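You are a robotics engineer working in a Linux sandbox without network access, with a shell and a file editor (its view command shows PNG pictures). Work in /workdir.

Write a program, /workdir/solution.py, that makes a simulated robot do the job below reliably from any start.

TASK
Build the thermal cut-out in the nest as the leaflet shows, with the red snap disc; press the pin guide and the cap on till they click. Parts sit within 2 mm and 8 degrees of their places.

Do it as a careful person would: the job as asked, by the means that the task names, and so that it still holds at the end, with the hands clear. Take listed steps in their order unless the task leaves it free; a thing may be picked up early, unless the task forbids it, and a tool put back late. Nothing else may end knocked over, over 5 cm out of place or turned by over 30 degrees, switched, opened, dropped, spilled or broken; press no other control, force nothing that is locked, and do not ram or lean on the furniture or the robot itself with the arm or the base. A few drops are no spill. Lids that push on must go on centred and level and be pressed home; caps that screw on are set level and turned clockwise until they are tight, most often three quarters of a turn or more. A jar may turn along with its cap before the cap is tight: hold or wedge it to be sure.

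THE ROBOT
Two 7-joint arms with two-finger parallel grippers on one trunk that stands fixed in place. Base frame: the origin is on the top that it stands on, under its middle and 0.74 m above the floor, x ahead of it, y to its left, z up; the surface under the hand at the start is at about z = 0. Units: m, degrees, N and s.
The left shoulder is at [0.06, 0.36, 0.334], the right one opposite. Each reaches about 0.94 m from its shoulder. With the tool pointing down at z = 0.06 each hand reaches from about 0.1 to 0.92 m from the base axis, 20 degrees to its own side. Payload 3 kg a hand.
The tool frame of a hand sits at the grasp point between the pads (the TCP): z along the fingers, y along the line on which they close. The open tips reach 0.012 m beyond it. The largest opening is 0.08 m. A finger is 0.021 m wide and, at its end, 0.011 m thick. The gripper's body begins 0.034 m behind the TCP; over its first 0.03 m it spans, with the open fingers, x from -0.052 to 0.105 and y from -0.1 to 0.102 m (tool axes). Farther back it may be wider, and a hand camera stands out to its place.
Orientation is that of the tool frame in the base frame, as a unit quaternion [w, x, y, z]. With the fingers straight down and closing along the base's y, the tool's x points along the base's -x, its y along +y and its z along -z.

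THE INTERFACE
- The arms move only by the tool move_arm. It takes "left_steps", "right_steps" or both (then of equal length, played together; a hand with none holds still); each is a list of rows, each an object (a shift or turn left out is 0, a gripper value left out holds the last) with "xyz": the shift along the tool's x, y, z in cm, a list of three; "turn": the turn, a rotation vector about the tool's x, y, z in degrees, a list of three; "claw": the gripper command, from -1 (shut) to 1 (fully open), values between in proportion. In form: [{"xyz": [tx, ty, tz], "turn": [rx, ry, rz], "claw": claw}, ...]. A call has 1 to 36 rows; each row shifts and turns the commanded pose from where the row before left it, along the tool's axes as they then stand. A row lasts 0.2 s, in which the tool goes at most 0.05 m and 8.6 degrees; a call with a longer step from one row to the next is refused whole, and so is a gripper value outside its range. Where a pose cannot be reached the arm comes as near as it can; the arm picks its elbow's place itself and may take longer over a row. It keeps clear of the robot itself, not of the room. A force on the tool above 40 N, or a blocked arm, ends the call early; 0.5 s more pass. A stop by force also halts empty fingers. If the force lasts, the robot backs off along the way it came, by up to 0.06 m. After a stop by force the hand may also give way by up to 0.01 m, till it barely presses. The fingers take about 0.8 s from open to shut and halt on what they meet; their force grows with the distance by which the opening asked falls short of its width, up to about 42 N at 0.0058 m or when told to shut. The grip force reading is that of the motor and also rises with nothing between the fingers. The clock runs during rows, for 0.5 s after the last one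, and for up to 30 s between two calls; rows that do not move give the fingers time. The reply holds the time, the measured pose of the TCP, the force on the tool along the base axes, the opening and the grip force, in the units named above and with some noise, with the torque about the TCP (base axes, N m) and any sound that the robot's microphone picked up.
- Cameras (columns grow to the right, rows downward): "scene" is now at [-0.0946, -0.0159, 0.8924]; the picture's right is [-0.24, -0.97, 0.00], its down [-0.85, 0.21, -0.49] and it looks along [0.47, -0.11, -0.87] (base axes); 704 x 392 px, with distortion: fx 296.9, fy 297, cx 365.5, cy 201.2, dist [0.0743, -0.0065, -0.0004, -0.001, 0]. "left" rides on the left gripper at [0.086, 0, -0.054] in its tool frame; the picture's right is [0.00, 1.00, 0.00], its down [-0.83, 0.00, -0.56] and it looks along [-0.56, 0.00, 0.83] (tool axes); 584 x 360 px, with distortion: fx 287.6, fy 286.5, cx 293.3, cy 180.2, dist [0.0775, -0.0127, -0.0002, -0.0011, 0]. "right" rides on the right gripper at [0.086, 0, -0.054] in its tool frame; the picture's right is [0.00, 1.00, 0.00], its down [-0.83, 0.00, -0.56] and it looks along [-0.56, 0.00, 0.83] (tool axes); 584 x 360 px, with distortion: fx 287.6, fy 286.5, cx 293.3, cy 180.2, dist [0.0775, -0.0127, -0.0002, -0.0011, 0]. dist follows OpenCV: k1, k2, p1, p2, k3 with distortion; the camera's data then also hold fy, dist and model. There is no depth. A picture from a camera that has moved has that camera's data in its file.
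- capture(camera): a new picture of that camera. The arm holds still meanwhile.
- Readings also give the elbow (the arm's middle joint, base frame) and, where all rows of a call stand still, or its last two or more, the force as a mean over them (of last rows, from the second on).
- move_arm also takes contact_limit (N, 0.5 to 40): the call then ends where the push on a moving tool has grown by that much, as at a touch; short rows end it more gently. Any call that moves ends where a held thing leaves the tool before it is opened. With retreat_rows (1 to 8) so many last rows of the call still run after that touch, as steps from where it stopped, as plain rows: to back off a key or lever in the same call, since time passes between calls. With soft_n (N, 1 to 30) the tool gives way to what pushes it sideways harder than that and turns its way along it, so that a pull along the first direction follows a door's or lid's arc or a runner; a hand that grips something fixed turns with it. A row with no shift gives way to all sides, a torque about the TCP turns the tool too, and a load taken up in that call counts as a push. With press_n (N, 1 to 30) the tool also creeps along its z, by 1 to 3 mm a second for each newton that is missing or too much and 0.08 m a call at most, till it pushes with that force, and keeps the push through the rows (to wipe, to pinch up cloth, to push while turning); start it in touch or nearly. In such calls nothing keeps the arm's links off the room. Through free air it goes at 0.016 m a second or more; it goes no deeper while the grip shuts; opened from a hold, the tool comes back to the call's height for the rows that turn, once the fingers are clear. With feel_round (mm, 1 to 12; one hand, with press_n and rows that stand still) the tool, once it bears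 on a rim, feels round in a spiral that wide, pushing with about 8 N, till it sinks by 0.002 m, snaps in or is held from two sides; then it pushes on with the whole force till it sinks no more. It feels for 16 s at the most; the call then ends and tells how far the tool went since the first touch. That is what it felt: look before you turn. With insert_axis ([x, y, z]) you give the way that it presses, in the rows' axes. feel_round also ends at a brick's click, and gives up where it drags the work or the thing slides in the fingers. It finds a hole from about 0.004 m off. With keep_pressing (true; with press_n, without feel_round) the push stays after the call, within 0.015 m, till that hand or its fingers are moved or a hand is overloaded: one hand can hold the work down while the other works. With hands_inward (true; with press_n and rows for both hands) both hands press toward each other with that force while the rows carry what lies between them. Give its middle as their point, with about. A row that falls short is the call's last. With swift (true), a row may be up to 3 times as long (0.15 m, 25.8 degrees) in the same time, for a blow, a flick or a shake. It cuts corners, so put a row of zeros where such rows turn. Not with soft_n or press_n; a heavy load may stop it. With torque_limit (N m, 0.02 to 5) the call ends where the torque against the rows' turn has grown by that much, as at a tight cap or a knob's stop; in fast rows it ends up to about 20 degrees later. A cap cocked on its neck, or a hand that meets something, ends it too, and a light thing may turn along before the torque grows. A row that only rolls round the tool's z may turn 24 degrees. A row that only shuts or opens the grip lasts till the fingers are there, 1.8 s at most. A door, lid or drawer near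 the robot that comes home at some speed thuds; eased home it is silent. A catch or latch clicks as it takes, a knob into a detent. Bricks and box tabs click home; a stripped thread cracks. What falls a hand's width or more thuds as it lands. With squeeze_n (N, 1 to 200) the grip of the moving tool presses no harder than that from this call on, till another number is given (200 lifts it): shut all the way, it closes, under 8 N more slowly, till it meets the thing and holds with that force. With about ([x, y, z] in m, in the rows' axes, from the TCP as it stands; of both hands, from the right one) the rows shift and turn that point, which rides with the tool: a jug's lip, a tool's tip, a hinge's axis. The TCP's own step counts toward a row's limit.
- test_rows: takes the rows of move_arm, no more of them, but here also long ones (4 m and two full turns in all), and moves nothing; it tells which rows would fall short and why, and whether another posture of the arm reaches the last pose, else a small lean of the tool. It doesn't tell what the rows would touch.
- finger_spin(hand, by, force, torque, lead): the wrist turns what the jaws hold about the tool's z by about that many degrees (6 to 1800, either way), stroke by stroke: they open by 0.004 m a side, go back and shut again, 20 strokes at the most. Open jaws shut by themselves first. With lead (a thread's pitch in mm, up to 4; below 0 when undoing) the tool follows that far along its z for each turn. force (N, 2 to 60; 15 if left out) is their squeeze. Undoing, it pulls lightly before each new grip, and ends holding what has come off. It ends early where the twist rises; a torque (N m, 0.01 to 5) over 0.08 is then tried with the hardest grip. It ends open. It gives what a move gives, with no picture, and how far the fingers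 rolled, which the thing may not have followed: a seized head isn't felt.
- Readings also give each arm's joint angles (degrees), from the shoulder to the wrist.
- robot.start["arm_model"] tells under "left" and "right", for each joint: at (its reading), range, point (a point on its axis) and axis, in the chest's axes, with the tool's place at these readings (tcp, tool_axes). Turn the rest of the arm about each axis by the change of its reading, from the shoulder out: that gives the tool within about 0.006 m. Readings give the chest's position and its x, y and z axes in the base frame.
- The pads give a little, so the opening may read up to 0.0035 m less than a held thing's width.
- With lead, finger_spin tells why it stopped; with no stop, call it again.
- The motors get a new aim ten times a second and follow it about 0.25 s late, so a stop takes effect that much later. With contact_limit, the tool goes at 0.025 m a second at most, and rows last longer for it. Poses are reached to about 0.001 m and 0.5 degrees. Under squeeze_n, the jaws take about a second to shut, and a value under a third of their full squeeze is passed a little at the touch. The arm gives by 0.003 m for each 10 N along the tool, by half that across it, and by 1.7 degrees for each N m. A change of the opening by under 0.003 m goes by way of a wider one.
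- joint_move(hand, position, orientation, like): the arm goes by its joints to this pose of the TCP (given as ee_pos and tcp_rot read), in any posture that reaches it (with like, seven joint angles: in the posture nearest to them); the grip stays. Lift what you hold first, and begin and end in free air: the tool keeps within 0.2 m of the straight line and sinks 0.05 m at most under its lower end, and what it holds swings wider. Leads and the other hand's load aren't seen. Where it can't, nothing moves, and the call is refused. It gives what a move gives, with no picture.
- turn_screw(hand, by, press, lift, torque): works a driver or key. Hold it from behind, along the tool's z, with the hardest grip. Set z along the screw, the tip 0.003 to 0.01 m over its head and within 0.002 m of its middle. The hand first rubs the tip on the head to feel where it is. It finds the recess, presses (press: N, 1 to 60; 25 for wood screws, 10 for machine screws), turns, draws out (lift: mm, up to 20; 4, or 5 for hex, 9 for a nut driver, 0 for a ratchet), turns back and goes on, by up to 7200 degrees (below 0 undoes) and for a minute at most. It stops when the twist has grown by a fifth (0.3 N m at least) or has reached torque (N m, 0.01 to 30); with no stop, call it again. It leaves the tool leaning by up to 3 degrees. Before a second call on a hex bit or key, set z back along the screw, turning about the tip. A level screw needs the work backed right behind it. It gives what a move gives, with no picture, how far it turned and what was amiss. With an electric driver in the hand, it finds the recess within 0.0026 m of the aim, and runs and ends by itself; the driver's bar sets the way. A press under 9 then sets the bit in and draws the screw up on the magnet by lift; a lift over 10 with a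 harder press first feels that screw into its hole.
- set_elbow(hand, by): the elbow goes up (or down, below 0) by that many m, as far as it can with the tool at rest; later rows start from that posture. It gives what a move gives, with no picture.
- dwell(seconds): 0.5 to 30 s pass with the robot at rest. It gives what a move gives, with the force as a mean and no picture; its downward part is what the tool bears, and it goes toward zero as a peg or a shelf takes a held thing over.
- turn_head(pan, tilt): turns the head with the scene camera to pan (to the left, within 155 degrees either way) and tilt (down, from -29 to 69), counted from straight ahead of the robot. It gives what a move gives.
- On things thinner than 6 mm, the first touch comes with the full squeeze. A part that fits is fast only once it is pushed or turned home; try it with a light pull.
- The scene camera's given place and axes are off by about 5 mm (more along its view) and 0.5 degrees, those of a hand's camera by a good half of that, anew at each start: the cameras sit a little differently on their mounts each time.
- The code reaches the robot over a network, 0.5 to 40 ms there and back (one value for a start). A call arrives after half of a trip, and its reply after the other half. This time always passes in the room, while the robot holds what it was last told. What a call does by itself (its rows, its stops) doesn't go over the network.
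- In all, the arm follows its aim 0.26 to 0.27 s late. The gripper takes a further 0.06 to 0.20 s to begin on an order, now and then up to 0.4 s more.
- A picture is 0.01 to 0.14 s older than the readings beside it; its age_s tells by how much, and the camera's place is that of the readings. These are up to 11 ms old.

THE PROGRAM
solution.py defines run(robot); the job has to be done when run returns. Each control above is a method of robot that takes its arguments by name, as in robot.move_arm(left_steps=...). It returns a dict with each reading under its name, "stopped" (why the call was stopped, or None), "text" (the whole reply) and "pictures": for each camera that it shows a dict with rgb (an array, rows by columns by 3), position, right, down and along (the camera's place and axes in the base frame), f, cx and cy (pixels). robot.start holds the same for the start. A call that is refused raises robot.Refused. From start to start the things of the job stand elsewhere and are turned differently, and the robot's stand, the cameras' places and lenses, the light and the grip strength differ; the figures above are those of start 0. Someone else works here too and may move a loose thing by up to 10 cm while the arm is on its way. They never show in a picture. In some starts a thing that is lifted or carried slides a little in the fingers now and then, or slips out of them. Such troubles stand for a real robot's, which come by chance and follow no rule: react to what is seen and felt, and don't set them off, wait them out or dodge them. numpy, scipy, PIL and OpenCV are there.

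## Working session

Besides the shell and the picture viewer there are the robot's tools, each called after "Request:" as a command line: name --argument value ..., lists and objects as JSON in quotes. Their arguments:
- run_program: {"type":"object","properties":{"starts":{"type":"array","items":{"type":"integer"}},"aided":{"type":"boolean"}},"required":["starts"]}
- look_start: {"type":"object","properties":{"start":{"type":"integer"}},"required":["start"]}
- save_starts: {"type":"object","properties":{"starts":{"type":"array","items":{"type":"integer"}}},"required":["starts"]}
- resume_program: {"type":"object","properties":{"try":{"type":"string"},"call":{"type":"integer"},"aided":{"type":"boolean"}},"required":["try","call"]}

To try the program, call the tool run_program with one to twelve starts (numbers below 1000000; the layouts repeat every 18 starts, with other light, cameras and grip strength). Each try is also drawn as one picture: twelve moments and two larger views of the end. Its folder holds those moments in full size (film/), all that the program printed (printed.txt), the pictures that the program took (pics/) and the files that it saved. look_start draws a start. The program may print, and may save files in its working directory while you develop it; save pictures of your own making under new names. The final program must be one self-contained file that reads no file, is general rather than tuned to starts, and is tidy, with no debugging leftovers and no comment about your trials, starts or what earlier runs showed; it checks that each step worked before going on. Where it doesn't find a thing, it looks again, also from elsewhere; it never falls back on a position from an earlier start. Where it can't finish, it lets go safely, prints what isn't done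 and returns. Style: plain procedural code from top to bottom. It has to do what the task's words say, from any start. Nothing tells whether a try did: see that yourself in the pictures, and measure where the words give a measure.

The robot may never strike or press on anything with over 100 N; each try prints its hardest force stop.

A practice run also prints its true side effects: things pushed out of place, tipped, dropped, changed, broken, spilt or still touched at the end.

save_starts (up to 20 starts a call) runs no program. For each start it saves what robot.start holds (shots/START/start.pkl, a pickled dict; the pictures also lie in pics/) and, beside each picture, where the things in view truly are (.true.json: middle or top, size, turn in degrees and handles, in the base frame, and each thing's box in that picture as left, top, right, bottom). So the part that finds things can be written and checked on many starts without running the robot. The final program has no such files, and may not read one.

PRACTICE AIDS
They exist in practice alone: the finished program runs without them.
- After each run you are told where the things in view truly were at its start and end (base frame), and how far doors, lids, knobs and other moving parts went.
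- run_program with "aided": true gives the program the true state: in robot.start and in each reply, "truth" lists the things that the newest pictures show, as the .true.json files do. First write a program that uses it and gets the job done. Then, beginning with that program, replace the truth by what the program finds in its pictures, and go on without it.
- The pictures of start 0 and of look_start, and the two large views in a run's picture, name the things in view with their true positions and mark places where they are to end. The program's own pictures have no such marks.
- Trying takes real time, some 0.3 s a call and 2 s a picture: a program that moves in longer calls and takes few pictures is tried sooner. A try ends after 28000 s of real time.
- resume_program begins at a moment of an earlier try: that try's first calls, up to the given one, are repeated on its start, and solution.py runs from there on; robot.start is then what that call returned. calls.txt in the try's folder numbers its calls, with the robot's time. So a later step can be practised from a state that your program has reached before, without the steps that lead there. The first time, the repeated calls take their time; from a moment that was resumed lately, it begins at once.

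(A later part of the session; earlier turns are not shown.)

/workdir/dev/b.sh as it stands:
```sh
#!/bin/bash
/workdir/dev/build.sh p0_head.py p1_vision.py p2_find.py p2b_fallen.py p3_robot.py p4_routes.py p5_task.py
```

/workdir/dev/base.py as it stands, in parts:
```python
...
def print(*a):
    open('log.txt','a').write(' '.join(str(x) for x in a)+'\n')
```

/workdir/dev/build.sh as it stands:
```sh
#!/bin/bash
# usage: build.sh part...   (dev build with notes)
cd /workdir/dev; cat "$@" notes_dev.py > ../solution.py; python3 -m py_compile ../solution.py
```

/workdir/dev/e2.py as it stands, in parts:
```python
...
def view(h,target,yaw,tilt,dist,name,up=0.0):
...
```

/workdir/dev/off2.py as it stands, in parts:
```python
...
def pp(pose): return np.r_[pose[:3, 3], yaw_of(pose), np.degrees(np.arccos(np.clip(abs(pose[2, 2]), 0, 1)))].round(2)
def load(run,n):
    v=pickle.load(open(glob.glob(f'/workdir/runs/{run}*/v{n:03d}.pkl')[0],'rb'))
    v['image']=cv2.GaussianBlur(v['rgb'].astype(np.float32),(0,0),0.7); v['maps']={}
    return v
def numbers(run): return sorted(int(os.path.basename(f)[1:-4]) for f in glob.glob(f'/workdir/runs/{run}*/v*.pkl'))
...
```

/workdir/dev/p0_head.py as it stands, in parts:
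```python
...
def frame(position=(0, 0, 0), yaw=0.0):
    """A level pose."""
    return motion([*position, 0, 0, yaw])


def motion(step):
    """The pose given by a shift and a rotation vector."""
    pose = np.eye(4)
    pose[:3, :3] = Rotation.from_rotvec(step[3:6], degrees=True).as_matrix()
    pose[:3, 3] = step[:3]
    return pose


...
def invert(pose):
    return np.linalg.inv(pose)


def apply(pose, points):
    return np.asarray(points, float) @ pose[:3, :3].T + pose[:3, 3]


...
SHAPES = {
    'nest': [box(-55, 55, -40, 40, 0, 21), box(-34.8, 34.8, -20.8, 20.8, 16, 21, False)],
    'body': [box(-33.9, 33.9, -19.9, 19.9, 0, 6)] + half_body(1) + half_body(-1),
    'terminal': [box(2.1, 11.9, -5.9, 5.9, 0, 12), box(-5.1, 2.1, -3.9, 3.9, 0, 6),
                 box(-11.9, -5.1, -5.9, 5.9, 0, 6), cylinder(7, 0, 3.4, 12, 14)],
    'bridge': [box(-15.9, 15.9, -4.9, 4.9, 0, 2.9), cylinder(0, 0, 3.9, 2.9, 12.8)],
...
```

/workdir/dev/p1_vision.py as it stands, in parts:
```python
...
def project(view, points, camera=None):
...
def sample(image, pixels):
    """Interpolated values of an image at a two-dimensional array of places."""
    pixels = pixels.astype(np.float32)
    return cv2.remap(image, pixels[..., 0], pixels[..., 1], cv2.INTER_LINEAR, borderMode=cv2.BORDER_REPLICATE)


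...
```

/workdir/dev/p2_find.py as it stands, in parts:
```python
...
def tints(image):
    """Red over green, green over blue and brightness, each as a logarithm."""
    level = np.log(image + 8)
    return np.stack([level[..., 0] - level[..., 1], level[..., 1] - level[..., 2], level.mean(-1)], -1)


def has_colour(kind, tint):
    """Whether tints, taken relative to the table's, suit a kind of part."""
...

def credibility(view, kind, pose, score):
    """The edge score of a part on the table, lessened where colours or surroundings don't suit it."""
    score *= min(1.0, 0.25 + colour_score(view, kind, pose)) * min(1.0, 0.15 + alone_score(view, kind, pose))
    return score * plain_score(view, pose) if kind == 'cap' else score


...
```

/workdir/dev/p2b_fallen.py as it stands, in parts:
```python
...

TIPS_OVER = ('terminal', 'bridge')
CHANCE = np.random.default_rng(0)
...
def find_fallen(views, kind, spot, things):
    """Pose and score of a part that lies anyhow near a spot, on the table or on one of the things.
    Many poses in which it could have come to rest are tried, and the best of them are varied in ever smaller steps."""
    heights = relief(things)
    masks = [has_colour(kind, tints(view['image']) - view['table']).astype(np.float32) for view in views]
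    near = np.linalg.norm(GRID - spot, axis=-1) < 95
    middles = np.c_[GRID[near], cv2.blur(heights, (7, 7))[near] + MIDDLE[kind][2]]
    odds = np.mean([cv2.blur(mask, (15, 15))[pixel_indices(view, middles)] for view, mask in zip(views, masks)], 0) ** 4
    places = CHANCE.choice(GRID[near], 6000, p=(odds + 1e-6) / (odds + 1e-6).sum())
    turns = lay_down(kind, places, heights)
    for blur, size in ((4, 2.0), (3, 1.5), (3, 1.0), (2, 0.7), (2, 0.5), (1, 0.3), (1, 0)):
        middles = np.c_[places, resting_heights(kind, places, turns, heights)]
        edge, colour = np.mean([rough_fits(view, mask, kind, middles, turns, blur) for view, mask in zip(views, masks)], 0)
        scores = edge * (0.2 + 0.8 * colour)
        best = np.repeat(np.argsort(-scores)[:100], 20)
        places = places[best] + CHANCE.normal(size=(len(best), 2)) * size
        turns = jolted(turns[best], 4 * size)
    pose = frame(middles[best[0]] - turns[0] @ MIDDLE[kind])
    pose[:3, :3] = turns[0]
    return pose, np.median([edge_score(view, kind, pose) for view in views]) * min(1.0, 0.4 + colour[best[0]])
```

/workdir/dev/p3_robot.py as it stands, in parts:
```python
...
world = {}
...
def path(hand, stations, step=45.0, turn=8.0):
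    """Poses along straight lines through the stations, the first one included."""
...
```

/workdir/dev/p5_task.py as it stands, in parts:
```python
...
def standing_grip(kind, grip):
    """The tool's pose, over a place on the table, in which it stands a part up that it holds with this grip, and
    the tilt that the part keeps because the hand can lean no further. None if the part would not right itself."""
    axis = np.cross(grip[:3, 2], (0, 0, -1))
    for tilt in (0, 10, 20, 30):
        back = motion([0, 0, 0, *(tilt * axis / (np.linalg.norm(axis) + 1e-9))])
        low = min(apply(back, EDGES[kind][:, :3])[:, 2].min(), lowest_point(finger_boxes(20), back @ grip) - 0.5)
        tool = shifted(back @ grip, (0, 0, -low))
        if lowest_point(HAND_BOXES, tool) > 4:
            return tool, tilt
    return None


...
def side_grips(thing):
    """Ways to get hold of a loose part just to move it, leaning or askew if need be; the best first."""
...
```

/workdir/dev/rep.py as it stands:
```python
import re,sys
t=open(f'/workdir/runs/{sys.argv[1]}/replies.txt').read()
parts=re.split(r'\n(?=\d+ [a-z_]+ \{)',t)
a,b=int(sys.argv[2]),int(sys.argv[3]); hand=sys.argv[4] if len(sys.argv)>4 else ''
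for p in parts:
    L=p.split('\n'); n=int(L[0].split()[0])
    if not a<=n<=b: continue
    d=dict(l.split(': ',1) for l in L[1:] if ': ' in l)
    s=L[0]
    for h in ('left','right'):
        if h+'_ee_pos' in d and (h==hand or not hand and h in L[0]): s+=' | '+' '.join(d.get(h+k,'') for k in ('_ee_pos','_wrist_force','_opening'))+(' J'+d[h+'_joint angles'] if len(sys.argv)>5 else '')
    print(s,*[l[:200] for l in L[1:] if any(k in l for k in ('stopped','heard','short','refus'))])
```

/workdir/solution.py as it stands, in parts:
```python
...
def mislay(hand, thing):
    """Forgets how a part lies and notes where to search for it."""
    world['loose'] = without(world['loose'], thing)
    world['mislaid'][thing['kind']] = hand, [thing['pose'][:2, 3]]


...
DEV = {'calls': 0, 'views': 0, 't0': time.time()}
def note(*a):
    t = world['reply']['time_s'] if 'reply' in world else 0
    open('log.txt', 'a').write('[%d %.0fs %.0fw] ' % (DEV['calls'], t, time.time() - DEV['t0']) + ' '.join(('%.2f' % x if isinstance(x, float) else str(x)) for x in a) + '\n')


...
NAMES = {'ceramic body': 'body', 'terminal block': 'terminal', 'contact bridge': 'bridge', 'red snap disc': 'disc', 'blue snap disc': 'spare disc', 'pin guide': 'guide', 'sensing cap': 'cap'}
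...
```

View /workdir/m1.png

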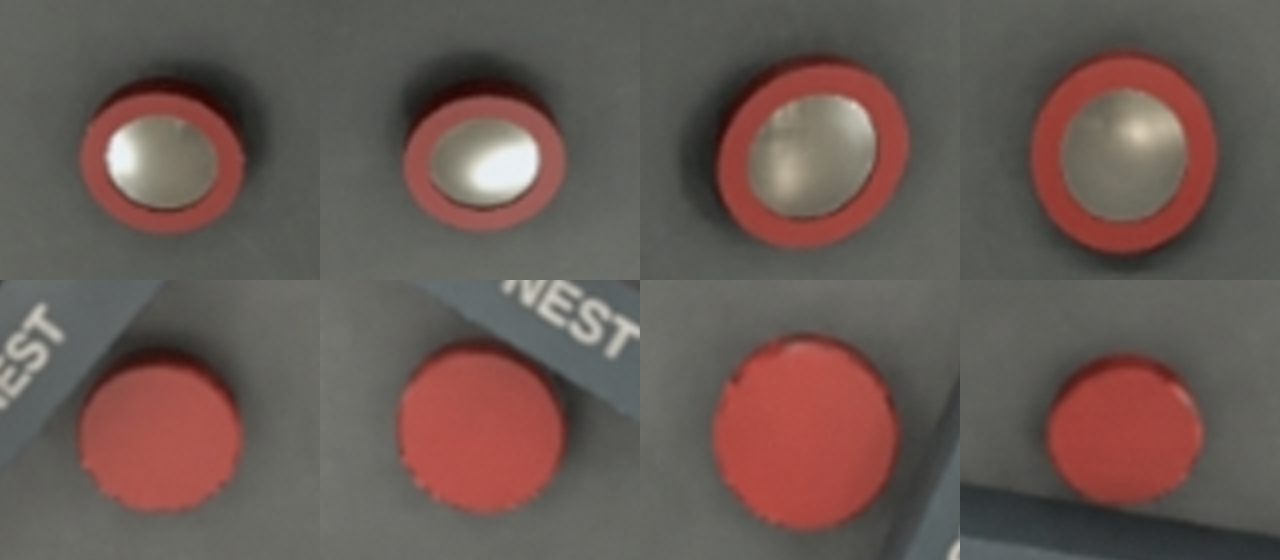

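```bash
cd /workdir && python3 - <<'E'
def sub(f,a,b):
    s=open(f).read(); assert s.count(a)==1,(f,a,s.count(a)); open(f,'w').write(s.replace(a,b))
sub('dev/p2b_fallen.py',"TIPS_OVER = ('terminal', 'bridge')","TIPS_OVER = ('terminal', 'bridge', 'disc')")
sub('dev/p2b_fallen.py','''    pose[:3, :3] = turns[0]
''','''    pose[:3, :3] = turns[0]
    if kind == 'disc' and sum(dome_evidence(view, pose) for view in views) < 0:
        pose = pose @ motion([0, 0, 8, 180, 0, 0])
''')
sub('dev/p2_find.py','''def credibility(view, kind, pose, score):
    """The edge score of a part on the table, lessened where colours or surroundings don't suit it."""
''','''def dome_evidence(view, pose):
    """Above 0 if the red disc has its metal dome on the side that this pose says; its other face is red all over."""
    middle = apply(pose, [[(0, 0, 4)]])
    red = has_colour('disc', tints(sample(view['image'], project(view, middle))) - view['table']).item()
    return pose[:3, 2] @ (view['camera'][:3, 3] - middle.ravel()) * (-1 if red else 1)


def credibility(view, kind, pose, score):
    """The edge score of a part on the table, lessened where colours or surroundings don't suit it."""
    if kind == 'disc' and dome_evidence(view, pose) < 0:
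        return 0.0
''')
sub('dev/p5_task.py','''    the tilt that the part keeps because the hand can lean no further. None if the part would not right itself."""''','''    the tilt that the part keeps because the hand can lean no further. One that is upside down is first set on its
    side. None if neither can be done."""''')
sub('dev/p5_task.py','for tilt in (0, 10, 20, 30):','for tilt in (0, 10, 20, 30) + (90, 100) * bool(grip[2, 2] > 0.5):')
E
cat > dev/t18.py <<'E'
import sys; sys.path.insert(0,'dev')
from off2 import *
nest={'kind':'nest','pose':frame((250,110,0),90)}
for name,pose in (('flipped',frame((300,-100,0))@motion([0,0,8,180,0,0])),('rim',frame((300,-100,15))@motion([0,0,0,90,0,0]))):
    thing={'kind':'disc','pose':pose}
    world.update(loose=[thing],built=[nest],leaflet=None,clutter=np.zeros((0,2)),failed=[])
    t=time.time(); o=side_grips(thing); print(name,len(o),time.time()-t)
    for q in o[:60:12]:
        part=q['down']@invert(q['grip'])
        print('  ',q['hand'],pp(pose@q['grip']),'w',round(q['width'],1),'cost',round(q['cost'],1),'down',pp(q['down']),'part tilt',np.degrees(np.arccos(part[2,2])).round(), 'middle',apply(part,(0,0,4)).round(1))
for run,n in (('024_start15',760),('024_start17',701)):
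    kind,spot,things,call,pose,score=pickle.load(open(f'runs/{run}/f{n}.pkl','rb'))
    vs=[load(run,k) for k in [k for k in numbers(run) if k<=n][-4:]]
    for v in vs: v['blockers']=[(SHAPES[t['kind']],t['pose']) for t in things]
    for i in range(2):
        p,s=find_fallen(vs,kind,spot,things); print(run,pp(p),p[2,2].round(2),round(s,2))
E
python3 dev/t18.py
```

```text
flipped 192 0.48519182205200195
   left [ 301.57  -94.16   16.98 -105.     30.  ] w 30.0 cost 13.4 down [  2.02  -7.53  23.68 -75.    50.  ] part tilt 100.0 middle [-1.   3.8 15.5]
   left [296.98 -94.76  16.98 -60.    30.  ] w 30.0 cost 13.9 down [  -3.9    -6.75   23.68 -120.     50.  ] part tilt 100.0 middle [ 2.   3.4 15.5]
   left [ 304.53  -92.16   16.98 -120.     30.  ] w 30.0 cost 14.1 down [  3.64  -6.3   26.63 -60.    50.  ] part tilt 100.0 middle [-2.   3.4 15.5]
   right [ 294.16 -101.57   16.98   15.     30.  ] w 30.0 cost 14.3 down [ -7.53   2.02  23.68 165.    50.  ] part tilt 100.0 middle [ 3.8 -1.  15.5]
   left [ 295.72 -107.41   17.13 -120.     45.  ] w 30.0 cost 14.5 down [ -3.75   6.5   26.17 -60.    35.  ] part tilt 100.0 middle [ 2.  -3.4 15.5]
rim 88 1.1852304935455322
   right [ 300.   -110.05   16.98   90.     30.  ] w 30.0 cost 5.9 down [ 0.   -1.58 16.52 90.   40.  ] part tilt 20.0 middle [ 0.  -1.4 10.2]
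   left [ 297.79 -112.26   17.13 -105.     45.  ] w 31.0 cost 8.0 down [ -1.12  -2.09  19.64 -94.16  26.92] part tilt 20.0 middle [ 0.3 -1.3 11. ]
   left [ 304.28 -111.41   17.13  -60.     45.  ] w 30.0 cost 9.7 down [  2.43  -1.57  23.29 -81.94  32.24] part tilt 20.0 middle [-0.6 -1.2 15. ]
   right [ 295.48 -111.84   16.98   60.     30.  ] w 30.0 cost 10.8 down [-2.77 -4.11 23.04 77.27 34.34] part tilt 30.0 middle [ 0.6 -1.9 14.7]
   left [ 300.   -106.52   24.41   90.     12.  ] w 30.0 cost 12.2 down [ 0.    4.9  17.85 90.   48.  ] part tilt 30.0 middle [ 0. -2. 11.]
024_start15 [196.84 104.85   0.51 161.6    1.94] 1.0 0.72
024_start15 [197.46 104.8    0.69 177.27   2.65] 1.0 0.72
024_start17 [239.52  40.82   8.57 -98.24   2.19] -1.0 0.6
024_start17 [239.63  40.49   8.12 -75.18   0.45] -1.0 0.64
```

```bash
cd /workdir && cat > dev/flip_dev.py <<'E'


FAKE = {'downs': 0, 'on': False}
_dome, _fit_part, _set_down, _find_fallen = dome_evidence, fit_part, set_down, find_fallen
def dome_evidence(view, pose):
    return _dome(view, pose) * (-1 if FAKE['on'] else 1)
def fit_part(kind):
    if kind == 'disc':
        FAKE['on'] = True
        mislay('left', next(t for t in world['loose'] if t['kind'] == 'disc'))
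    return _fit_part(kind)
def set_down(place):
    kind = world['holding']['kind']
    done = _set_down(place)
    if kind == 'disc':
        FAKE['downs'] += 1
        FAKE['on'] = FAKE['downs'] < 2
    return done
def find_fallen(views, kind, spot, things):
    pose, score = _find_fallen(views, kind, spot, things)
    note('   RECOVER truth', [(t['centre'], t['yaw'], t['tilt']) for t in DEV.get('truth', []) if NAMES.get(t['name']) == kind], FAKE)
    return pose, score
E
dev/b.sh; cat dev/flip_dev.py >> solution.py; python3 -m py_compile solution.py
```

```text
(no output)
```

Request:
run_program --starts '[36,39,41]' --aided true

```text
start 36: the program ran to its end; ended at 569 s after 450 calls; force stops 0; side effects: none; picture: runs/030_start36/film.png
truly, at the start (base frame, m): ceramic body middle [0.28, 0.079, 0.012], turned -107.0 degrees; terminal block middle [0.184, -0.17, 0.007], turned -119.0 degrees; contact bridge middle [0.222, -0.082, 0.007], turned -82.0 degrees; red snap disc middle [0.43, -0.006, 0.004], turned 122.0 degrees; pin guide middle [0.431, -0.342, 0.006], turned 84.0 degrees; sensing cap middle [0.448, -0.07, 0.006], turned 169.0 degrees; leaflet middle [0.622, -0.176, 0.133], turned -88.0 degrees; thumb nut middle [0.44, 0.26, 0.008], turned 90.0 degrees; blue snap disc middle [0.42, -0.18, 0.004], turned 90.0 degrees; thumb nut middle [0.38, 0.26, 0.008], turned 90.0 degrees; ceramic stand-off middle [0.44, 0.395, 0.01], turned -90.0 degrees; cartridge heater middle [0.308, 0.258, 0.03], turned -90.0 degrees; dial thermometer middle [0.308, 0.32, 0.041], turned -90.0 degrees; ceramic stand-off middle [0.38, 0.395, 0.01], turned -90.0 degrees; cartridge heater middle [0.308, 0.382, 0.03], turned -90.0 degrees
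truly, at the end (base frame, m): ceramic body middle [0.3, -0.141, 0.028], turned -90.0 degrees; terminal block middle [0.299, -0.119, 0.029], turned 90.0 degrees; terminal block middle [0.3, -0.162, 0.029], turned -90.0 degrees; pin guide middle [0.3, -0.141, 0.04], turned 90.0 degrees; sensing cap middle [0.3, -0.141, 0.05], turned 80.0 degrees; dial thermometer middle [0.308, 0.32, 0.041], turned -90.0 degrees; cartridge heater middle [0.308, 0.382, 0.03], turned -90.0 degrees; ceramic stand-off middle [0.38, 0.395, 0.01], turned -90.0 degrees; sample switch middle [0.252, 0.386, 0.022], turned -90.0 degrees; ceramic stand-off middle [0.44, 0.395, 0.01], turned -90.0 degrees; sample switch middle [0.252, 0.342, 0.022], turned -90.0 degrees; finger guard middle [0.44, 0.57, 0.036], turned -90.0 degrees; cartridge heater middle [0.308, 0.258, 0.03], turned -90.0 degrees; sample switch middle [0.252, 0.298, 0.022], turned -90.0 degrees; thumb nut middle [0.38, 0.26, 0.008], turned 90.0 degrees; sample switch middle [0.252, 0.254, 0.022], turned -90.0 degrees
The cut-out is built.

start 39: the program ran to its end; ended at 1255 s after 917 calls; force stops 0; side effects: none; picture: runs/030_start39/film.png
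truly, at the start (base frame, m): ceramic body middle [0.273, 0.215, 0.012], turned 73.0 degrees; terminal block middle [0.259, -0.253, 0.007], turned 21.0 degrees; terminal block middle [0.356, -0.186, 0.007], turned -3.0 degrees; contact bridge middle [0.139, 0.024, 0.007], turned 7.0 degrees; red snap disc middle [0.204, 0.058, 0.004], turned -144.0 degrees; pin guide middle [0.241, -0.028, 0.006], turned 133.0 degrees; sensing cap middle [0.376, -0.073, 0.006], turned 37.0 degrees; leaflet middle [0.589, 0.025, 0.133], turned -91.0 degrees; thumb nut middle [0.44, 0.46, 0.008], turned 90.0 degrees; thumb nut middle [0.38, 0.46, 0.008], turned 90.0 degrees; cartridge heater middle [0.308, 0.458, 0.03], turned -90.0 degrees; blue snap disc middle [0.42, 0.02, 0.004], turned 90.0 degrees; dial thermometer middle [0.308, 0.52, 0.041], turned -90.0 degrees; brass spacer middle [0.44, 0.53, 0.006], turned -90.0 degrees; ceramic stand-off middle [0.44, 0.595, 0.01], turned -90.0 degrees
truly, at the end (base frame, m): ceramic body middle [0.3, 0.06, 0.028], turned 90.0 degrees; terminal block middle [0.299, 0.082, 0.029], turned 90.0 degrees; terminal block middle [0.3, 0.038, 0.029], turned -90.0 degrees; pin guide middle [0.3, 0.06, 0.04], turned -90.0 degrees; sensing cap middle [0.3, 0.06, 0.048], turned 37.0 degrees; dial thermometer middle [0.308, 0.52, 0.041], turned -90.0 degrees; cartridge heater middle [0.308, 0.458, 0.03], turned -90.0 degrees; thumb nut middle [0.38, 0.46, 0.008], turned 90.0 degrees; sample switch middle [0.252, 0.454, 0.022], turned -90.0 degrees; thumb nut middle [0.44, 0.46, 0.008], turned 90.0 degrees; sample switch middle [0.252, 0.498, 0.022], turned -90.0 degrees; cartridge heater middle [0.308, 0.582, 0.03], turned -90.0 degrees;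 brass spacer middle [0.38, 0.53, 0.006], turned -90.0 degrees; sample switch middle [0.252, 0.542, 0.022], turned -90.0 degrees; brass spacer middle [0.44, 0.53, 0.006], turned -90.0 degrees; ceramic stand-off middle [0.38, 0.595, 0.01], turned -90.0 degrees
The cut-out is built.

start 41: the program ran to its end; ended at 1046 s after 960 calls; force stops 0; side effects: none; picture: runs/030_start41/film.png
truly, at the start (base frame, m): ceramic body middle [0.284, 0.243, 0.012], turned 154.0 degrees; terminal block middle [0.317, -0.059, 0.007], turned 34.0 degrees; terminal block middle [0.383, -0.166, 0.007], turned 153.0 degrees; contact bridge middle [0.267, 0.125, 0.007], turned -108.0 degrees; red snap disc middle [0.181, 0.059, 0.004], turned -180.0 degrees; pin guide middle [0.104, -0.054, 0.006], turned 17.0 degrees; sensing cap middle [0.268, -0.131, 0.006], turned -44.0 degrees; leaflet middle [0.555, 0.083, 0.133], turned -87.0 degrees; blue snap disc middle [0.37, -0.03, 0.004], turned 90.0 degrees; thumb nut middle [0.39, 0.41, 0.008], turned 90.0 degrees
truly, at the end (base frame, m): ceramic body middle [0.251, 0.011, 0.028], turned 90.0 degrees; terminal block middle [0.25, 0.032, 0.029], turned 90.0 degrees; red snap disc middle [0.25, 0.01, 0.046], turned -91.0 degrees; pin guide middle [0.251, 0.011, 0.04], turned 90.0 degrees; sensing cap middle [0.251, 0.011, 0.048], turned -45.0 degrees; dial thermometer middle [0.258, 0.47, 0.041], turned -90.0 degrees; cartridge heater middle [0.258, 0.408, 0.03], turned -90.0 degrees; thumb nut middle [0.33, 0.41, 0.008], turned 90.0 degrees; thumb nut middle [0.39, 0.41, 0.008], turned 90.0 degrees; brass spacer middle [0.33, 0.48, 0.006], turned -90.0 degrees; brass spacer middle [0.39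, 0.48, 0.006], turned -90.0 degrees; cartridge heater middle [0.258, 0.532, 0.03], turned -90.0 degrees; sample switch middle [0.202, 0.404, 0.022], turned -90.0 degrees; ceramic stand-off middle [0.33, 0.545, 0.01], turned -90.0 degrees; ceramic stand-off middle [0.39, 0.545, 0.01], turned -90.0 degrees; finger guard middle [0.39, 0.72, 0.036], turned -90.0 degrees
The cut-out is built.
```

```bash
cd /workdir; for d in runs/030*; do echo == $d; sed -n '/pressed guide/,$p' $d/log.txt | grep -E "RECOVER|plan|set down|gripped|LOST|pressed|sound|truth disc|UNF|REFAST" | cut -c1-170; done
```

```text
== runs/030_start36
[298 355s 308w] pressed guide left 13 [-0.2   0.75 -0.    0.16 -0.03  0.03] [-0.5, 0.3, 0.2] True
[319 376s 331w]    RECOVER truth [([0.43, -0.006, 0.004], 122.0, 0)] {'downs': 0, 'on': True}
[319 376s 331w] RECOVER disc [430.32  -6.02] 4 [429.95  -5.51   8.36  98.15   1.37] [-0.    0.02 -1.  ] 0.74
[321 376s 340w] plan aside disc left [426.12  -0.77  16.98 -51.85  30.  ] to [380.     0.16   0.   -81.85   0.  ] cost 13.85
[329 398s 347w] gripped disc opening 28.70 [ 0.42 -0.45 -0.15  0.36  0.04 -0.14]
[333 409s 357w] set down disc [ 0.16 -1.04  0.31 -0.19 -0.07  0.  ]
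[337 412s 362w] plan disc left [380.     0.16  17.1  -96.85   0.  ] cost 0.45
[363 445s 401w]    RECOVER truth [([0.38, -0.002, 0.015], 155.0, 90)] {'downs': 1, 'on': True}
[363 445s 401w] RECOVER disc [380.     0.16] 4 [378.37  -5.5   15.    62.45  89.59] [-0.21 -0.98  0.01] 0.65
[365 445s 415w] plan aside disc left [ 382.07    2.19   16.46 -115.6    22.  ] to [320.    40.16   0.   -25.6    0.  ] cost 5.03
[375 480s 424w] gripped disc opening 28.80 [ 0.12 -0.11  0.13  0.01 -0.07  0.03]
[379 489s 432w] set down disc [ 0.13 -0.25  0.79  0.05  0.04 -0.02]
[383 492s 436w] plan disc left [ 320.     40.16   17.1  -100.6     0.  ] cost 0.46
[400 510s 448w] gripped disc opening 28.60 [-0.08  0.11  0.3  -0.1  -0.23  0.11]
[405 515s 453w]    truth disc [0.26 0.54 0.4 ] tilt 0 yaw 0.00
[414 524s 461w] plan cap left [447.67 -70.17  15.1  -15.     0.  ] cost 0.99
[428 540s 472w] gripped cap opening 40.20 [-0.24  0.11  0.9  -0.03 -0.23  0.06]
[443 560s 491w]    sound: heard snap
[444 562s 493w] pressed cap left 13 [-0.09  0.13 -1.8   0.12  0.23 -0.44] [-0.5, 0.4, 2.0] True
== runs/030_start39
[437 555s 453w] pressed guide right 13 [-1.24 -1.04 -0.    0.11 -0.23  0.17] [0.1, -0.1, 0.3] True
[460 583s 483w]    RECOVER truth [([0.204, 0.058, 0.004], -144.0, 0)] {'downs': 0, 'on': True}
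[460 583s 483w] RECOVER disc [203.78  58.8 ] 4 [203.94  58.36   8.16  49.07   0.6 ] [ 0.01 -0.01 -1.  ] 0.69
[467 601s 500w] plan aside disc right [199.95  53.76  16.98  49.07  30.  ] to [ 240.   -139.96    0.     49.07    0.  ] cost 13.98
[482 620s 513w] not gripped disc [-3.29  1.15 -4.13  0.5   0.43 -0.06]
[504 643s 541w]    RECOVER truth [([0.204, 0.058, 0.004], -144.0, 0)] {'downs': 0, 'on': True}
[504 643s 541w] RECOVER disc [203.94  58.36] 4 [203.95  58.     8.15  49.34   0.58] [-0.01 -0.01 -1.  ] 0.79
[511 660s 569w] plan aside disc right [201.34  52.56  16.98  64.34  30.  ] to [ 240.   -139.96    0.     49.34    0.  ] cost 14.08
[523 688s 583w] gripped disc opening 28.10 [ 0.14  0.54  0.47 -0.09 -0.02 -0.25]
[527 697s 591w] set down disc [-0.45  0.01 -0.09 -0.06 -0.02 -0.13]
[534 708s 601w] plan disc left [ 240.   -139.96   17.1  -115.66    0.  ] cost 0.46
[562 740s 637w]    RECOVER truth [([0.239, -0.14, 0.015], 122.0, 90)] {'downs': 1, 'on': True}
[562 740s 637w] RECOVER disc [ 240.   -139.96] 4 [ 242.6  -137.16   15.14    6.9    88.88] [ 0.04 -1.   -0.02] 0.61
[591 761s 686w] plan aside disc left [ 233.36 -140.92   16.97   16.2    30.  ] to [ 240.   -139.96    0.    121.2     0.  ] cost 7.85
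[600 789s 699w] gripped disc opening 27.90 [-0.13 -0.28 -0.31  0.19  0.04  0.07]
[604 798s 707w] set down disc [-0.52  1.06  0.59  0.03  0.02 -0.26]
[608 801s 712w] plan disc left [ 240.   -139.96   17.1  -103.8     0.  ] cost 0.53
[634 834s 745w]    RECOVER truth [([0.24, -0.14, 0.004], 68.0, 180)] {'downs': 2, 'on': False}
[634 834s 745w] RECOVER disc [ 240.   -139.96] 4 [ 239.79 -139.79    8.5   166.75    1.94] [ 0.03  0.02 -1.  ] 0.64
[636 834s 759w] plan aside disc left [ 238.14 -134.1    16.98  -73.25   30.  ] to [ 240.   -139.96    0.    166.75    0.  ] cost 13.76
[643 860s 765w] gripped disc opening 27.80 [ 0.66 -0.17  0.63 -0.03 -0.16  0.  ]
[647 871s 775w] set down disc [ 0.98  0.52 -1.1   0.08  0.08  0.19]
[651 874s 780w] plan disc left [ 240.   -139.96   17.1  -133.25    0.  ] cost 0.56
[677 908s 814w]    RECOVER truth [([0.242, -0.143, 0.015], 140.0, 90)] {'downs': 3, 'on': False}
[677 908s 814w] RECOVER disc [ 240.   -139.96] 4 [ 244.83 -140.73   15.09   47.78   89.36] [ 0.21 -0.98 -0.01] 0.63
[691 908s 840w] plan aside disc left [ 239.45 -150.16   17.15 -114.15   35.  ] to [ 240.   -139.96    0.    140.85    0.  ] cost 8.34
[700 943s 847w] gripped disc opening 28.30 [-0.31  0.19  0.33 -0.11  0.12 -0.13]
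[704 952s 852w] set down disc [ 0.07 -0.77  1.05 -0.07  0.23 -0.02]
[708 954s 855w] plan disc left [ 240.   -139.96   17.1  -144.15    0.  ] cost 0.65
[726 973s 865w] gripped disc opening 28.00 [ 0.08 -0.15 -0.9   0.18  0.18  0.1 ]
[731 977s 869w]    truth disc [-0.59 -0.71 -0.2 ] tilt 0 yaw 0.17
[741 987s 879w] plan cap left [376.02 -72.84  15.1  -90.     0.  ] cost 0.60
[761 1009s 891w] gripped cap opening 39.60 [0.36 0.03 0.9  0.   0.   0.16]
[800 1053s 929w]    RECOVER truth [([0.3, 0.06, 0.05], 37.0, 0)] {'downs': 4, 'on': False}
[800 1053s 929w] RECOVER cap [299.99  59.6 ] 4 [299.73  59.72  43.   -36.83   2.8 ] [0.04 0.03 1.  ] 0.72
[802 1063s 933w] no plan cap 0
[901 1224s 1095w]    RECOVER truth [([0.3, 0.06, 0.05], 37.0, 0)] {'downs': 4, 'on': False}
[901 1224s 1095w] RECOVER cap [299.99  59.6 ] 4 [299.57  59.54  42.51  -3.82   1.43] [-0.02 -0.01  1.  ] 0.76
[910 1246s 1106w]    sound: heard snap
[911 1247s 1107w] pressed cap right 13 [-0.46 -0.04 -0.7   0.    0.    0.02] [-0.3, -0.3, 1.3] True
== runs/030_start41
[327 368s 308w] pressed guide right 13 [-0.29  0.16 -0.2  -0.13 -0.19  0.01] [0.2, -0.7, -0.2] True
[350 397s 337w]    RECOVER truth [([0.181, 0.059, 0.004], -180.0, 0)] {'downs': 0, 'on': True}
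[350 397s 337w] RECOVER disc [180.48  59.59] 4 [180.7   59.34   9.08 -48.46   4.23] [-0.06 -0.04 -1.  ] 0.72
[563 410s 456w] no plan disc 1
[662 585s 625w]    RECOVER truth [([0.181, 0.059, 0.004], -180.0, 0)] {'downs': 0, 'on': True}
[662 585s 625w] RECOVER disc [180.48  59.59] 4 [180.59  59.35   8.17 -40.19   0.67] [-0.    0.01 -1.  ] 0.74
[674 604s 649w] plan aside disc right [172.2   60.86  17.13 169.81  45.  ] to [240.   150.15   0.   139.81   0.  ] cost 14.96
[684 622s 660w] gripped disc opening 28.30 [ 0.36 -0.34 -0.45 -0.05 -0.01  0.1 ]
[688 635s 670w] set down disc [ 0.54  0.19 -0.21  0.16 -0.19  0.29]
[692 637s 674w] plan disc right [240.   150.15  17.1  124.81   0.  ] cost 0.48
[718 669s 713w]    RECOVER truth [([0.242, 0.149, 0.015], 21.0, 90)] {'downs': 1, 'on': True}
[718 669s 713w] RECOVER disc [240.   150.15] 4 [240.43 152.49  14.99 -65.62  89.73] [-0.08 -1.   -0.  ] 0.46
[720 669s 735w] plan aside disc right [242.78 146.41  24.37 111.14  12.  ] to [ 320.    150.15    0.   -158.86    0.  ] cost 7.34
[729 705s 742w] gripped disc opening 28.50 [-0.07 -0.15 -0.12  0.2  -0.1   0.07]
[733 714s 747w] set down disc [-0.01  0.42  0.91  0.08  0.28  0.2 ]
[737 716s 752w] plan disc right [320.   150.15  17.1   96.14   0.  ] cost 0.50
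[763 746s 785w]    RECOVER truth [([0.321, 0.148, 0.004], 99.0, 180)] {'downs': 2, 'on': False}
[763 746s 785w] RECOVER disc [320.   150.15] 4 [320.98 147.82   8.1  -94.92   0.38] [ 0.  0. -1.] 0.68
[765 746s 795w] plan aside disc right [322.03 141.87  16.98 100.08  30.  ] to [320.   150.15   0.   -94.92   0.  ] cost 13.64
[777 776s 801w] gripped disc opening 0.00 [ 0.48  0.35 -0.42 -0.17  0.11  0.3 ]
[778 778s 802w] not gripped disc [ 0.48  0.35 -0.42 -0.07  0.21  0.37]
[796 798s 824w]    RECOVER truth [([0.287, 0.249, 0.004], -38.0, 180)] {'downs': 2, 'on': False}
[796 798s 824w] RECOVER disc [320.98 147.82] 4 [287.03 249.02   9.45  54.87   5.71] [ 0.1  0.  -1. ] 0.61
[798 798s 836w] plan aside disc right [284.19 244.99  16.46  54.87  22.  ] to [280.   150.15   0.    54.87   0.  ] cost 14.03
[808 828s 844w] gripped disc opening 28.40 [ 0.04  0.32 -0.48  0.28  0.08 -0.3 ]
[812 836s 848w] set down disc [ 0.97  0.58 -1.34  0.45  0.22  0.03]
[816 839s 852w] plan disc right [280.   150.15  17.1  114.87   0.  ] cost 0.50
[842 870s 882w]    RECOVER truth [([0.268, 0.134, 0.004], -2.0, 180)] {'downs': 3, 'on': False}
[842 870s 882w] RECOVER disc [280.   150.15] 4 [267.91 134.45   8.35 -43.32   1.36] [ 0.    0.02 -1.  ] 0.72
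[844 870s 901w] plan aside disc right [ 273.14  137.67   16.98 -148.31   30.  ] to [ 360.   -109.85    0.    136.69    0.  ] cost 14.17
[854 909s 908w] gripped disc opening 28.00 [-0.26  0.    0.59 -0.21  0.07 -0.1 ]
[858 919s 915w] set down disc [ 0.84  0.37  0.   -0.22 -0.25 -0.06]
[862 921s 919w] plan disc right [ 360.   -109.85   17.1    31.69    0.  ] cost 0.78
[872 944s 936w] plan disc left [ 348.36 -126.77   17.1  -118.31    0.  ] cost 0.62
[894 970s 955w] gripped disc opening 28.40 [ 0.49 -0.28  0.2   0.12 -0.2   0.09]
[899 974s 960w]    truth disc [ 0.24 -0.43  0.3 ] tilt 0 yaw 0.11
[912 987s 975w] plan cap left [ 267.42 -130.29   15.1  -105.      0.  ] cost 0.49
[931 1008s 988w] gripped cap opening 39.70 [-0.43  0.2  -0.5  -0.07  0.09  0.11]
[953 1037s 1013w]    sound: heard snap
[954 1038s 1014w] pressed cap right 13 [ 0.33  0.32 -1.3   0.03 -0.16 -0.02] [0.7, -1.1, 0.0] True
```

```bash
cd /workdir && sed -n '/gripped cap/,$p' runs/030_start39/log.txt | cut -c1-260 | awk 'NR<34 || /survey|joint|unfold|now/' | head -50; python3 dev/rep.py 030_start39 770 790 | cut -c1-200
```

```text
[761 1009s 891w] gripped cap opening 39.60 [0.36 0.03 0.9  0.   0.   0.16]
[766 1013s 895w] held cap opening 39.60 sag -0.50 0.59
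[766 1013s 895w]    truth cap [-0.1  -0.74  0.6 ] tilt 0 yaw 0.00
[766 1013s 895w] carrier [-1.15 -0.8   0.    0.    0.    0.17] 0.64
[773 1020s 900w]    settled 5 [ 0.27  0.58  0.2   0.    0.16 -0.14]
[774 1022s 902w] lowered [0. 0.] [-0.16 -0.69 -4.3  -0.   -0.16 -0.35] [-0.6, 0.0, 0.5]
[775 1024s 903w] lowered [0. 0.] [-0.16 -0.59 -4.2  -0.   -0.16 -0.35] [-0.4, 0.2, 0.1]
[800 1053s 929w]    RECOVER truth [([0.3, 0.06, 0.05], 37.0, 0)] {'downs': 4, 'on': False}
[800 1053s 929w] RECOVER cap [299.99  59.6 ] 4 [299.73  59.72  43.   -36.83   2.8 ] [0.04 0.03 1.  ] 0.72
[802 1063s 933w] no plan cap 0
[824 1082s 959w] survey [('spare disc', [420.0, 20.0, -0.0], 0.7)]
[854 1122s 1005w] survey [('spare disc', [421.0, 20.0, -0.0], 0.79)]
[884 1172s 1049w] survey [('spare disc', [419.0, 20.0, -0.0], 0.81)]
[901 1224s 1095w]    RECOVER truth [([0.3, 0.06, 0.05], 37.0, 0)] {'downs': 4, 'on': False}
[901 1224s 1095w] RECOVER cap [299.99  59.6 ] 4 [299.57  59.54  42.51  -3.82   1.43] [-0.02 -0.01  1.  ] 0.76
[909 1243s 1104w]    settled 1 [-0.55 -0.45 -0.5   0.07  0.09 -0.02]
[910 1246s 1106w]    sound: heard snap
[911 1247s 1107w] pressed cap right 13 [-0.46 -0.04 -0.7   0.    0.    0.02] [-0.3, -0.3, 1.3] True
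[915 1251s 1110w] placed cap [299.46  59.72  42.    -0.03   0.  ] [ 0.28 -1.02  0.    0.    0.   -0.  ] 0.80
[917 1255s 1112w] end
770 move_arm {'left_steps': 2} | [0.3004, 0.0603, 0.0669] [0.0, -0.4, -0.9] 0.0396
771 move_arm {'left_steps': 2} | [0.2992, 0.0597, 0.0662] [0.2, 0.1, 0.1] 0.0396
772 move_arm {'left_steps': 2} | [0.301, 0.06, 0.0676] [-1.0, -0.1, 0.1] 0.0396
773 move_arm {'left_steps': 2} | [0.2994, 0.0597, 0.0674] [-0.8, -0.5, -0.8] 0.0396
774 move_arm {'left_steps': 9, 'contact_limit': 3} | [0.2993, 0.0598, 0.0605] [-0.6, 0.0, 0.5] 0.0396 stopped in row 9 (left hand): the force on the tool changed by as much as was asked; the commanded
775 move_arm {'left_steps': 2, 'contact_limit': 4} | [0.2994, 0.0598, 0.0604] [-0.4, 0.2, 0.1] 0.0396 stopped in row 2 (left hand): the force on the tool changed by as much as was asked; the commanded
776 move_arm {'left_steps': 3, 'squeeze_n': 200} | [0.2994, 0.0598, 0.0603] [0.4, 0.2, 0.3] 0.0468
777 move_arm {'left_steps': 3} | [0.3, 0.0596, 0.0906] [0.3, 0.3, 0.1] 0.0468
778 test_rows {'left_steps': 2}
779 move_arm {'left_steps': 12} | [0.3588, 0.4185, 0.3618] [1.2, 0.1, 0.1] 0.0468
780 move_arm {'right_steps': 3, 'squeeze_n': 200} | [0.3602, -0.4203, 0.3602] [0.1, -0.7, -0.4] 0.0223
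781 test_rows {'right_steps': 2}
782 move_arm {'right_steps': 14} | [0.2967, 0.0556, 0.0842] [-0.3, 0.5, -0.2] 0.0223
783 move_arm {'right_steps': 3, 'squeeze_n': 200} | [0.2975, 0.0559, 0.0839] [-0.2, 0.2, -0.3] 0.0797
784 move_arm {'right_steps': 3, 'squeeze_n': 200} | [0.2975, 0.0559, 0.0839] [0.0, 0.6, 0.2] 0.0797
785 test_rows {'right_steps': 2}
786 move_arm {'right_steps': 16} | [0.2986, 0.0711, 0.1416] [0.6, -0.2, 0.7] 0.0797
787 dwell {'seconds': 0.5}
788 capture {'camera': 'right'}
789 test_rows {'right_steps': 1}
790 move_arm {'right_steps': 10} | [0.3255, 0.073, 0.1466] [-0.2, 0.3, -0.6] 0.0797
```

```bash
cd /workdir && python3 dev/rep.py 030_start39 797 806 right | cut -c1-300; grep -A24 "^802 " runs/030_start39/replies.txt | grep -E "right_(tcp|joint)|short|stop|row"; python3 - <<'E'
import glob,re
# how often did a plain move end without a stop but the program took it as a miss?  (approximate: count notes)
E
```

```text
797 test_rows {'right_steps': 1}
798 move_arm {'right_steps': 10} | [0.3137, 0.0548, 0.1603] [0.1, -1.0, 0.5] 0.0797
799 dwell {'seconds': 0.5} | [0.3137, 0.0549, 0.1602] [0.3, 0.2, 0.2] 0.0797
800 capture {'camera': 'right'}
801 test_rows {'right_steps': 1}
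802 move_arm {'right_steps': 2} | [0.3014, 0.0664, 0.0925] [-1.1, -0.1, 0.1] 0.0797
803 test_rows {'right_steps': 2}
804 move_arm {'right_steps': 13} | [0.3621, -0.4235, 0.3604] [0.8, 0.5, -0.6] 0.0797
805 move_arm {'left_steps': 3, 'squeeze_n': 200} | [0.3622, -0.4235, 0.3607] [-0.5, 0.1, 0.5] 0.0797
806 test_rows {'left_steps': 1}
right_tcp_rot: [0.001, 0.129, 0.992, -0.001]
right_joint angles: [41.4, 17.1, 17.5, 139.0, -12.2, 25.2, 84.2]
stops so far: 3
803 test_rows {'right_steps': 2}
every row is in reach
```

```bash
cd /workdir && for n in 779 782 783 784 786 790 794 798 802; do grep -A26 "^$n " runs/030_start39/replies.txt | awk 'NR==1{print;next} /^[0-9]+ /{exit} /right_(ee|tcp|joint)|short|stopped|row|time/{printf "%s | ", $0} END{print ""}'; done | cut -c1-330; grep -c . runs/030_start39/log.txt; grep -E "joint move|unfold|now" runs/030_start39/log.txt | cut -c1-150
```

```text
779 move_arm {'left_steps': 12}
time_s: 1029.2 | right_ee_pos: [0.3602, -0.4203, 0.3602] | right_tcp_rot: [0.0, 0.0, 1.0, 0.0] | right_joint angles: [-11.2, -46.4, -0.1, 155.0, -0.1, 71.4, -11.2] | 
782 move_arm {'right_steps': 14}
time_s: 1034.2 | right_ee_pos: [0.2967, 0.0556, 0.0842] | right_tcp_rot: [0.002, 0.794, -0.607, 0.0] | right_joint angles: [34.3, 17.9, 23.5, 140.7, -17.6, 24.0, -32.2] | 
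783 move_arm {'right_steps': 3, 'squeeze_n': 200}
time_s: 1036.0 | right_ee_pos: [0.2975, 0.0559, 0.0839] | right_tcp_rot: [0.002, 0.794, -0.607, 0.0] | right_joint angles: [34.2, 18.0, 23.5, 140.5, -17.7, 24.2, -32.3] | 
784 move_arm {'right_steps': 3, 'squeeze_n': 200}
time_s: 1037.1 | right_ee_pos: [0.2975, 0.0559, 0.0839] | right_tcp_rot: [0.002, 0.794, -0.607, 0.0] | right_joint angles: [34.2, 18.0, 23.5, 140.5, -17.7, 24.2, -32.3] | 
786 move_arm {'right_steps': 16}
time_s: 1041.0 | right_ee_pos: [0.2986, 0.0711, 0.1416] | right_tcp_rot: [0.001, 0.922, 0.388, 0.002] | right_joint angles: [7.2, 15.7, 52.0, 138.2, -22.9, 33.9, -148.2] | 
790 move_arm {'right_steps': 10}
time_s: 1044.7 | right_ee_pos: [0.3255, 0.073, 0.1466] | right_tcp_rot: [0.001, 0.954, -0.3, 0.0] | right_joint angles: [19.3, 13.9, 38.1, 135.5, -15.2, 34.6, -75.8] | 
794 move_arm {'right_steps': 10}
time_s: 1048.4 | right_ee_pos: [0.2907, 0.0783, 0.1397] | right_tcp_rot: [0.0, -0.539, 0.842, 0.001] | right_joint angles: [32.9, 11.4, 28.4, 138.4, -10.2, 31.8, 4.3] | 
798 move_arm {'right_steps': 10}
time_s: 1052.2 | right_ee_pos: [0.3137, 0.0548, 0.1603] | right_tcp_rot: [0.001, 0.131, 0.991, -0.001] | right_joint angles: [38.2, 6.4, 20.1, 140.0, -4.1, 34.1, 76.5] | 
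802 move_arm {'right_steps': 2}
time_s: 1062.6 | right_ee_pos: [0.3014, 0.0664, 0.0925] | right_tcp_rot: [0.001, 0.129, 0.992, -0.001] | right_joint angles: [41.4, 17.1, 17.5, 139.0, -12.2, 25.2, 84.2] | 
262
[63 82s 63w] joint move right [124.8, 57.4, -144.9, 153.1, 29.5, 80.4, -40.0]
[64 88s 65w]    now [-11.0, -46.6, -0.1, 155.2, -0.2, 71.2, -10.8]
[263 329s 260w]    stopped: stopped in row 10 (right hand): the held thing left the tool; the commanded pose is now the measured one
[293 371s 298w]    stopped: stopped in row 4 (left hand): the arm was blocked (arm near the robot's body); the commanded pose is now the measured one
[311 390s 312w]    stopped: stopped in row 2 (left hand): the arm was blocked (arm near the robot's body); the commanded pose is now the measured one
[312 391s 312w]    stopped: stopped in row 2 (left hand): the arm was blocked (arm near the robot's body); the commanded pose is now the measured one
[359 444s 356w]    stopped: stopped in row 21 (right hand): the held thing left the tool; the commanded pose is now the measured one
[531 703s 595w] joint move right [-124.6, 75.1, 133.2, 150.7, -45.1, 95.6, 34.4]
[532 708s 598w]    now [-11.2, -46.5, -0.2, 155.0, 0.1, 71.4, -11.3]
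[564 755s 646w] joint move left [121.3, 60.0, -143.3, 153.4, 31.9, 82.3, -42.9]
[565 761s 651w]    now [-11.1, -46.5, -0.2, 155.1, 0.0, 71.4, -11.2]
```

```bash
cd /workdir && awk -F'[][ ]' '$2>=240 && $2<=420' runs/030_start39/log.txt | grep -v "settled\|seen" | cut -c1-210 | head -60; python3 dev/rep.py 030_start39 290 296 left | cut -c1-200;  python3 dev/rep.py 030_start39 309 316 left | cut -c1-200
```

```text
[240 301s 240w] placed terminal [300.03  38.79  22.   -89.63   0.  ] [0.2  0.4  0.   0.   0.   0.46] 0.72
[243 306s 243w]    test right [ 139.08   23.36   19.1  -173.72    0.  ] row 2 (row 2: the arm would meet the robot's body; short by 0.091 m and 29.0 degrees; another posture of the arm reaches the last pose)
[245 306s 244w] plan bridge right [ 139.08   23.36   19.1  -173.72    0.  ] cost 0.92
[255 320s 254w] hover bridge [138.41  23.72   0.     6.64   0.  ] [-0.64  0.08  0.    0.    0.   -0.64] 0.82
[261 327s 258w] gripped bridge opening 6.10 [ 0.06  0.33  0.4  -0.33 -0.25 -0.01]
[263 329s 260w]    stopped: stopped in row 10 (right hand): the held thing left the tool; the commanded pose is now the measured one
[263 329s 260w] LOST bridge [138.41  23.72   0.     6.64   0.  ] [212.9   40.9   70.4  141.57   0.47]
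[280 347s 281w]    RECOVER truth [([0.159, 0.029, 0.007], 2.0, 0)] {'downs': 0, 'on': False}
[280 347s 281w] RECOVER bridge [175.65  32.31] 4 [158.68  29.44   0.06   3.17   0.64] [ 0.   -0.01  1.  ] 0.62
[283 357s 288w]    test left [ 158.68   29.44   19.1  -176.83    0.  ] row 2 (row 2: the arm would meet the robot's body; short by 0.063 m and 21.0 degrees; another posture of the arm reaches the last pose)
[285 357s 288w] plan bridge left [ 158.68   29.44   19.1  -176.83    0.  ] cost 1.48
[293 371s 298w]    stopped: stopped in row 4 (left hand): the arm was blocked (arm near the robot's body); the commanded pose is now the measured one
[295 371s 300w] plan bridge left [158.57  29.4   19.1    2.37   0.  ] cost 1.92
[305 383s 308w] hover bridge [159.02  29.76   0.     2.94   0.  ] [0.38 0.36 0.   0.   0.   0.46] 0.71
[311 390s 312w]    stopped: stopped in row 2 (left hand): the arm was blocked (arm near the robot's body); the commanded pose is now the measured one
[312 391s 312w]    stopped: stopped in row 2 (left hand): the arm was blocked (arm near the robot's body); the commanded pose is now the measured one
[317 396s 316w] gripped bridge opening 6.30 [-0.38  0.12 -0.6   0.45  0.36  0.08]
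[322 402s 322w]    turned -1.26
[322 402s 322w] held bridge opening 6.30 sag -0.50 0.44
[322 402s 322w]    truth bridge [-0.47 -0.43 -0.1 ] tilt 1 yaw 0.27
[322 402s 322w] carrier [ 0.58 -0.32  0.    0.    0.    0.19] 0.70
[330 411s 330w] lowered [0. 0.] [-0.48 -0.16  0.1   0.12 -0.27 -0.18] [0.3, -0.6, 0.8]
[335 417s 334w] placed bridge [300.68  59.84  28.   -88.4    0.  ] [0.52 0.79 0.   0.   0.   1.5 ] 0.67
[339 420s 336w] plan guide right [241.35 -28.47  15.6   42.6    0.  ] cost 2.35
[349 430s 344w] hover guide [241.22 -28.09   0.   -47.47   0.  ] [0.27 0.32 0.   0.   0.   0.3 ] 0.69
[357 439s 351w] gripped guide opening 44.90 [-0.54  0.03  0.3  -0.28 -0.23 -0.03]
[359 444s 356w]    stopped: stopped in row 21 (right hand): the held thing left the tool; the commanded pose is now the measured one
[359 444s 356w] LOST guide [241.22 -28.09   0.   -47.47   0.  ] [299.1   60.3   72.8  179.66   0.49]
[376 460s 379w]    RECOVER truth [([0.292, 0.056, 0.046], -93.0, 18)] {'downs': 0, 'on': False}
[376 460s 379w] RECOVER guide [270.16  16.11] 4 [293.5   56.53  39.65  84.91  16.84] [ 0.12 -0.26  0.96] 0.63
[380 478s 392w] plan aside guide left [292.39  55.9   54.44 176.78   0.  ] to [ 240.   -139.96    0.    136.78    0.  ] cost 6.23
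[388 492s 402w] gripped guide opening 45.60 [-0.31 -0.28  0.04 -0.01 -0.23 -0.01]
[392 500s 409w] set down guide [-0.1  -0.5  -0.19  0.19 -0.08  0.2 ]
[396 502s 411w] plan guide left [ 240.   -139.96   15.6   -43.22    0.  ] cost 0.92
[406 513s 419w] hover guide [ 240.22 -140.35    0.    137.66    0.  ] [-0.77 -0.26  0.    0.    0.    0.03] 0.70
[412 520s 423w] gripped guide opening 38.80 [-0.3  -0.2   0.5  -0.47  0.06  0.22]
[417 525s 428w] held guide opening 38.80 sag 0.00 0.55
[417 525s 428w]    truth guide [ 0.77 -0.25 -0.65] tilt 0 yaw 0.40
[417 525s 428w] carrier [ 0.55 -0.35  0.    0.    0.    0.33] 0.72
290 capture {'camera': 'left'}
291 test_rows {'left_steps': 2}
292 move_arm {'left_steps': 3} | [0.157, 0.0299, 0.0518] [-0.7, -0.2, -0.4] 0.0165
293 move_arm {'left_steps': 4, 'contact_limit': 4} | [0.1577, 0.0299, 0.0382] [-0.3, -0.6, 0.7] 0.0165 stopped in row 4 (left hand): the arm was blocked (arm near the robot's body); the commanded pose
294 test_rows {'left_steps': 4}
295 test_rows {'left_steps': 7}
296 move_arm {'left_steps': 3, 'squeeze_n': 200} | [0.1578, 0.03, 0.0382] [-0.3, 0.0, 0.5] 0.0165
309 move_arm {'left_steps': 2} | [0.1594, 0.0302, 0.033] [-0.6, -0.3, 0.1] 0.0165
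310 move_arm {'left_steps': 5, 'contact_limit': 3} | [0.1596, 0.0299, 0.0193] [0.4, -1.4, 0.4] 0.0165
311 move_arm {'left_steps': 2} | [0.1596, 0.0299, 0.0198] [-0.2, 0.0, 0.1] 0.0165 stopped in row 2 (left hand): the arm was blocked (arm near the robot's body); the commanded pose is now the measured 
312 move_arm {'left_steps': 2} | [0.1596, 0.0296, 0.0225] [-0.2, 0.1, -0.3] 0.0165 stopped in row 2 (left hand): the arm was blocked (arm near the robot's body); the commanded pose is now the measured
313 move_arm {'left_steps': 2} | [0.1587, 0.0296, 0.0201] [0.1, -0.6, 0.0] 0.0165
314 move_arm {'left_steps': 2} | [0.1587, 0.0295, 0.0201] [0.4, 0.0, 0.3] 0.0165
315 move_arm {'left_steps': 2} | [0.1596, 0.0301, 0.0188] [0.4, 0.3, 0.4] 0.0165
316 move_arm {'left_steps': 2} | [0.1594, 0.0299, 0.0195] [-0.9, 0.6, 0.3] 0.0165
```

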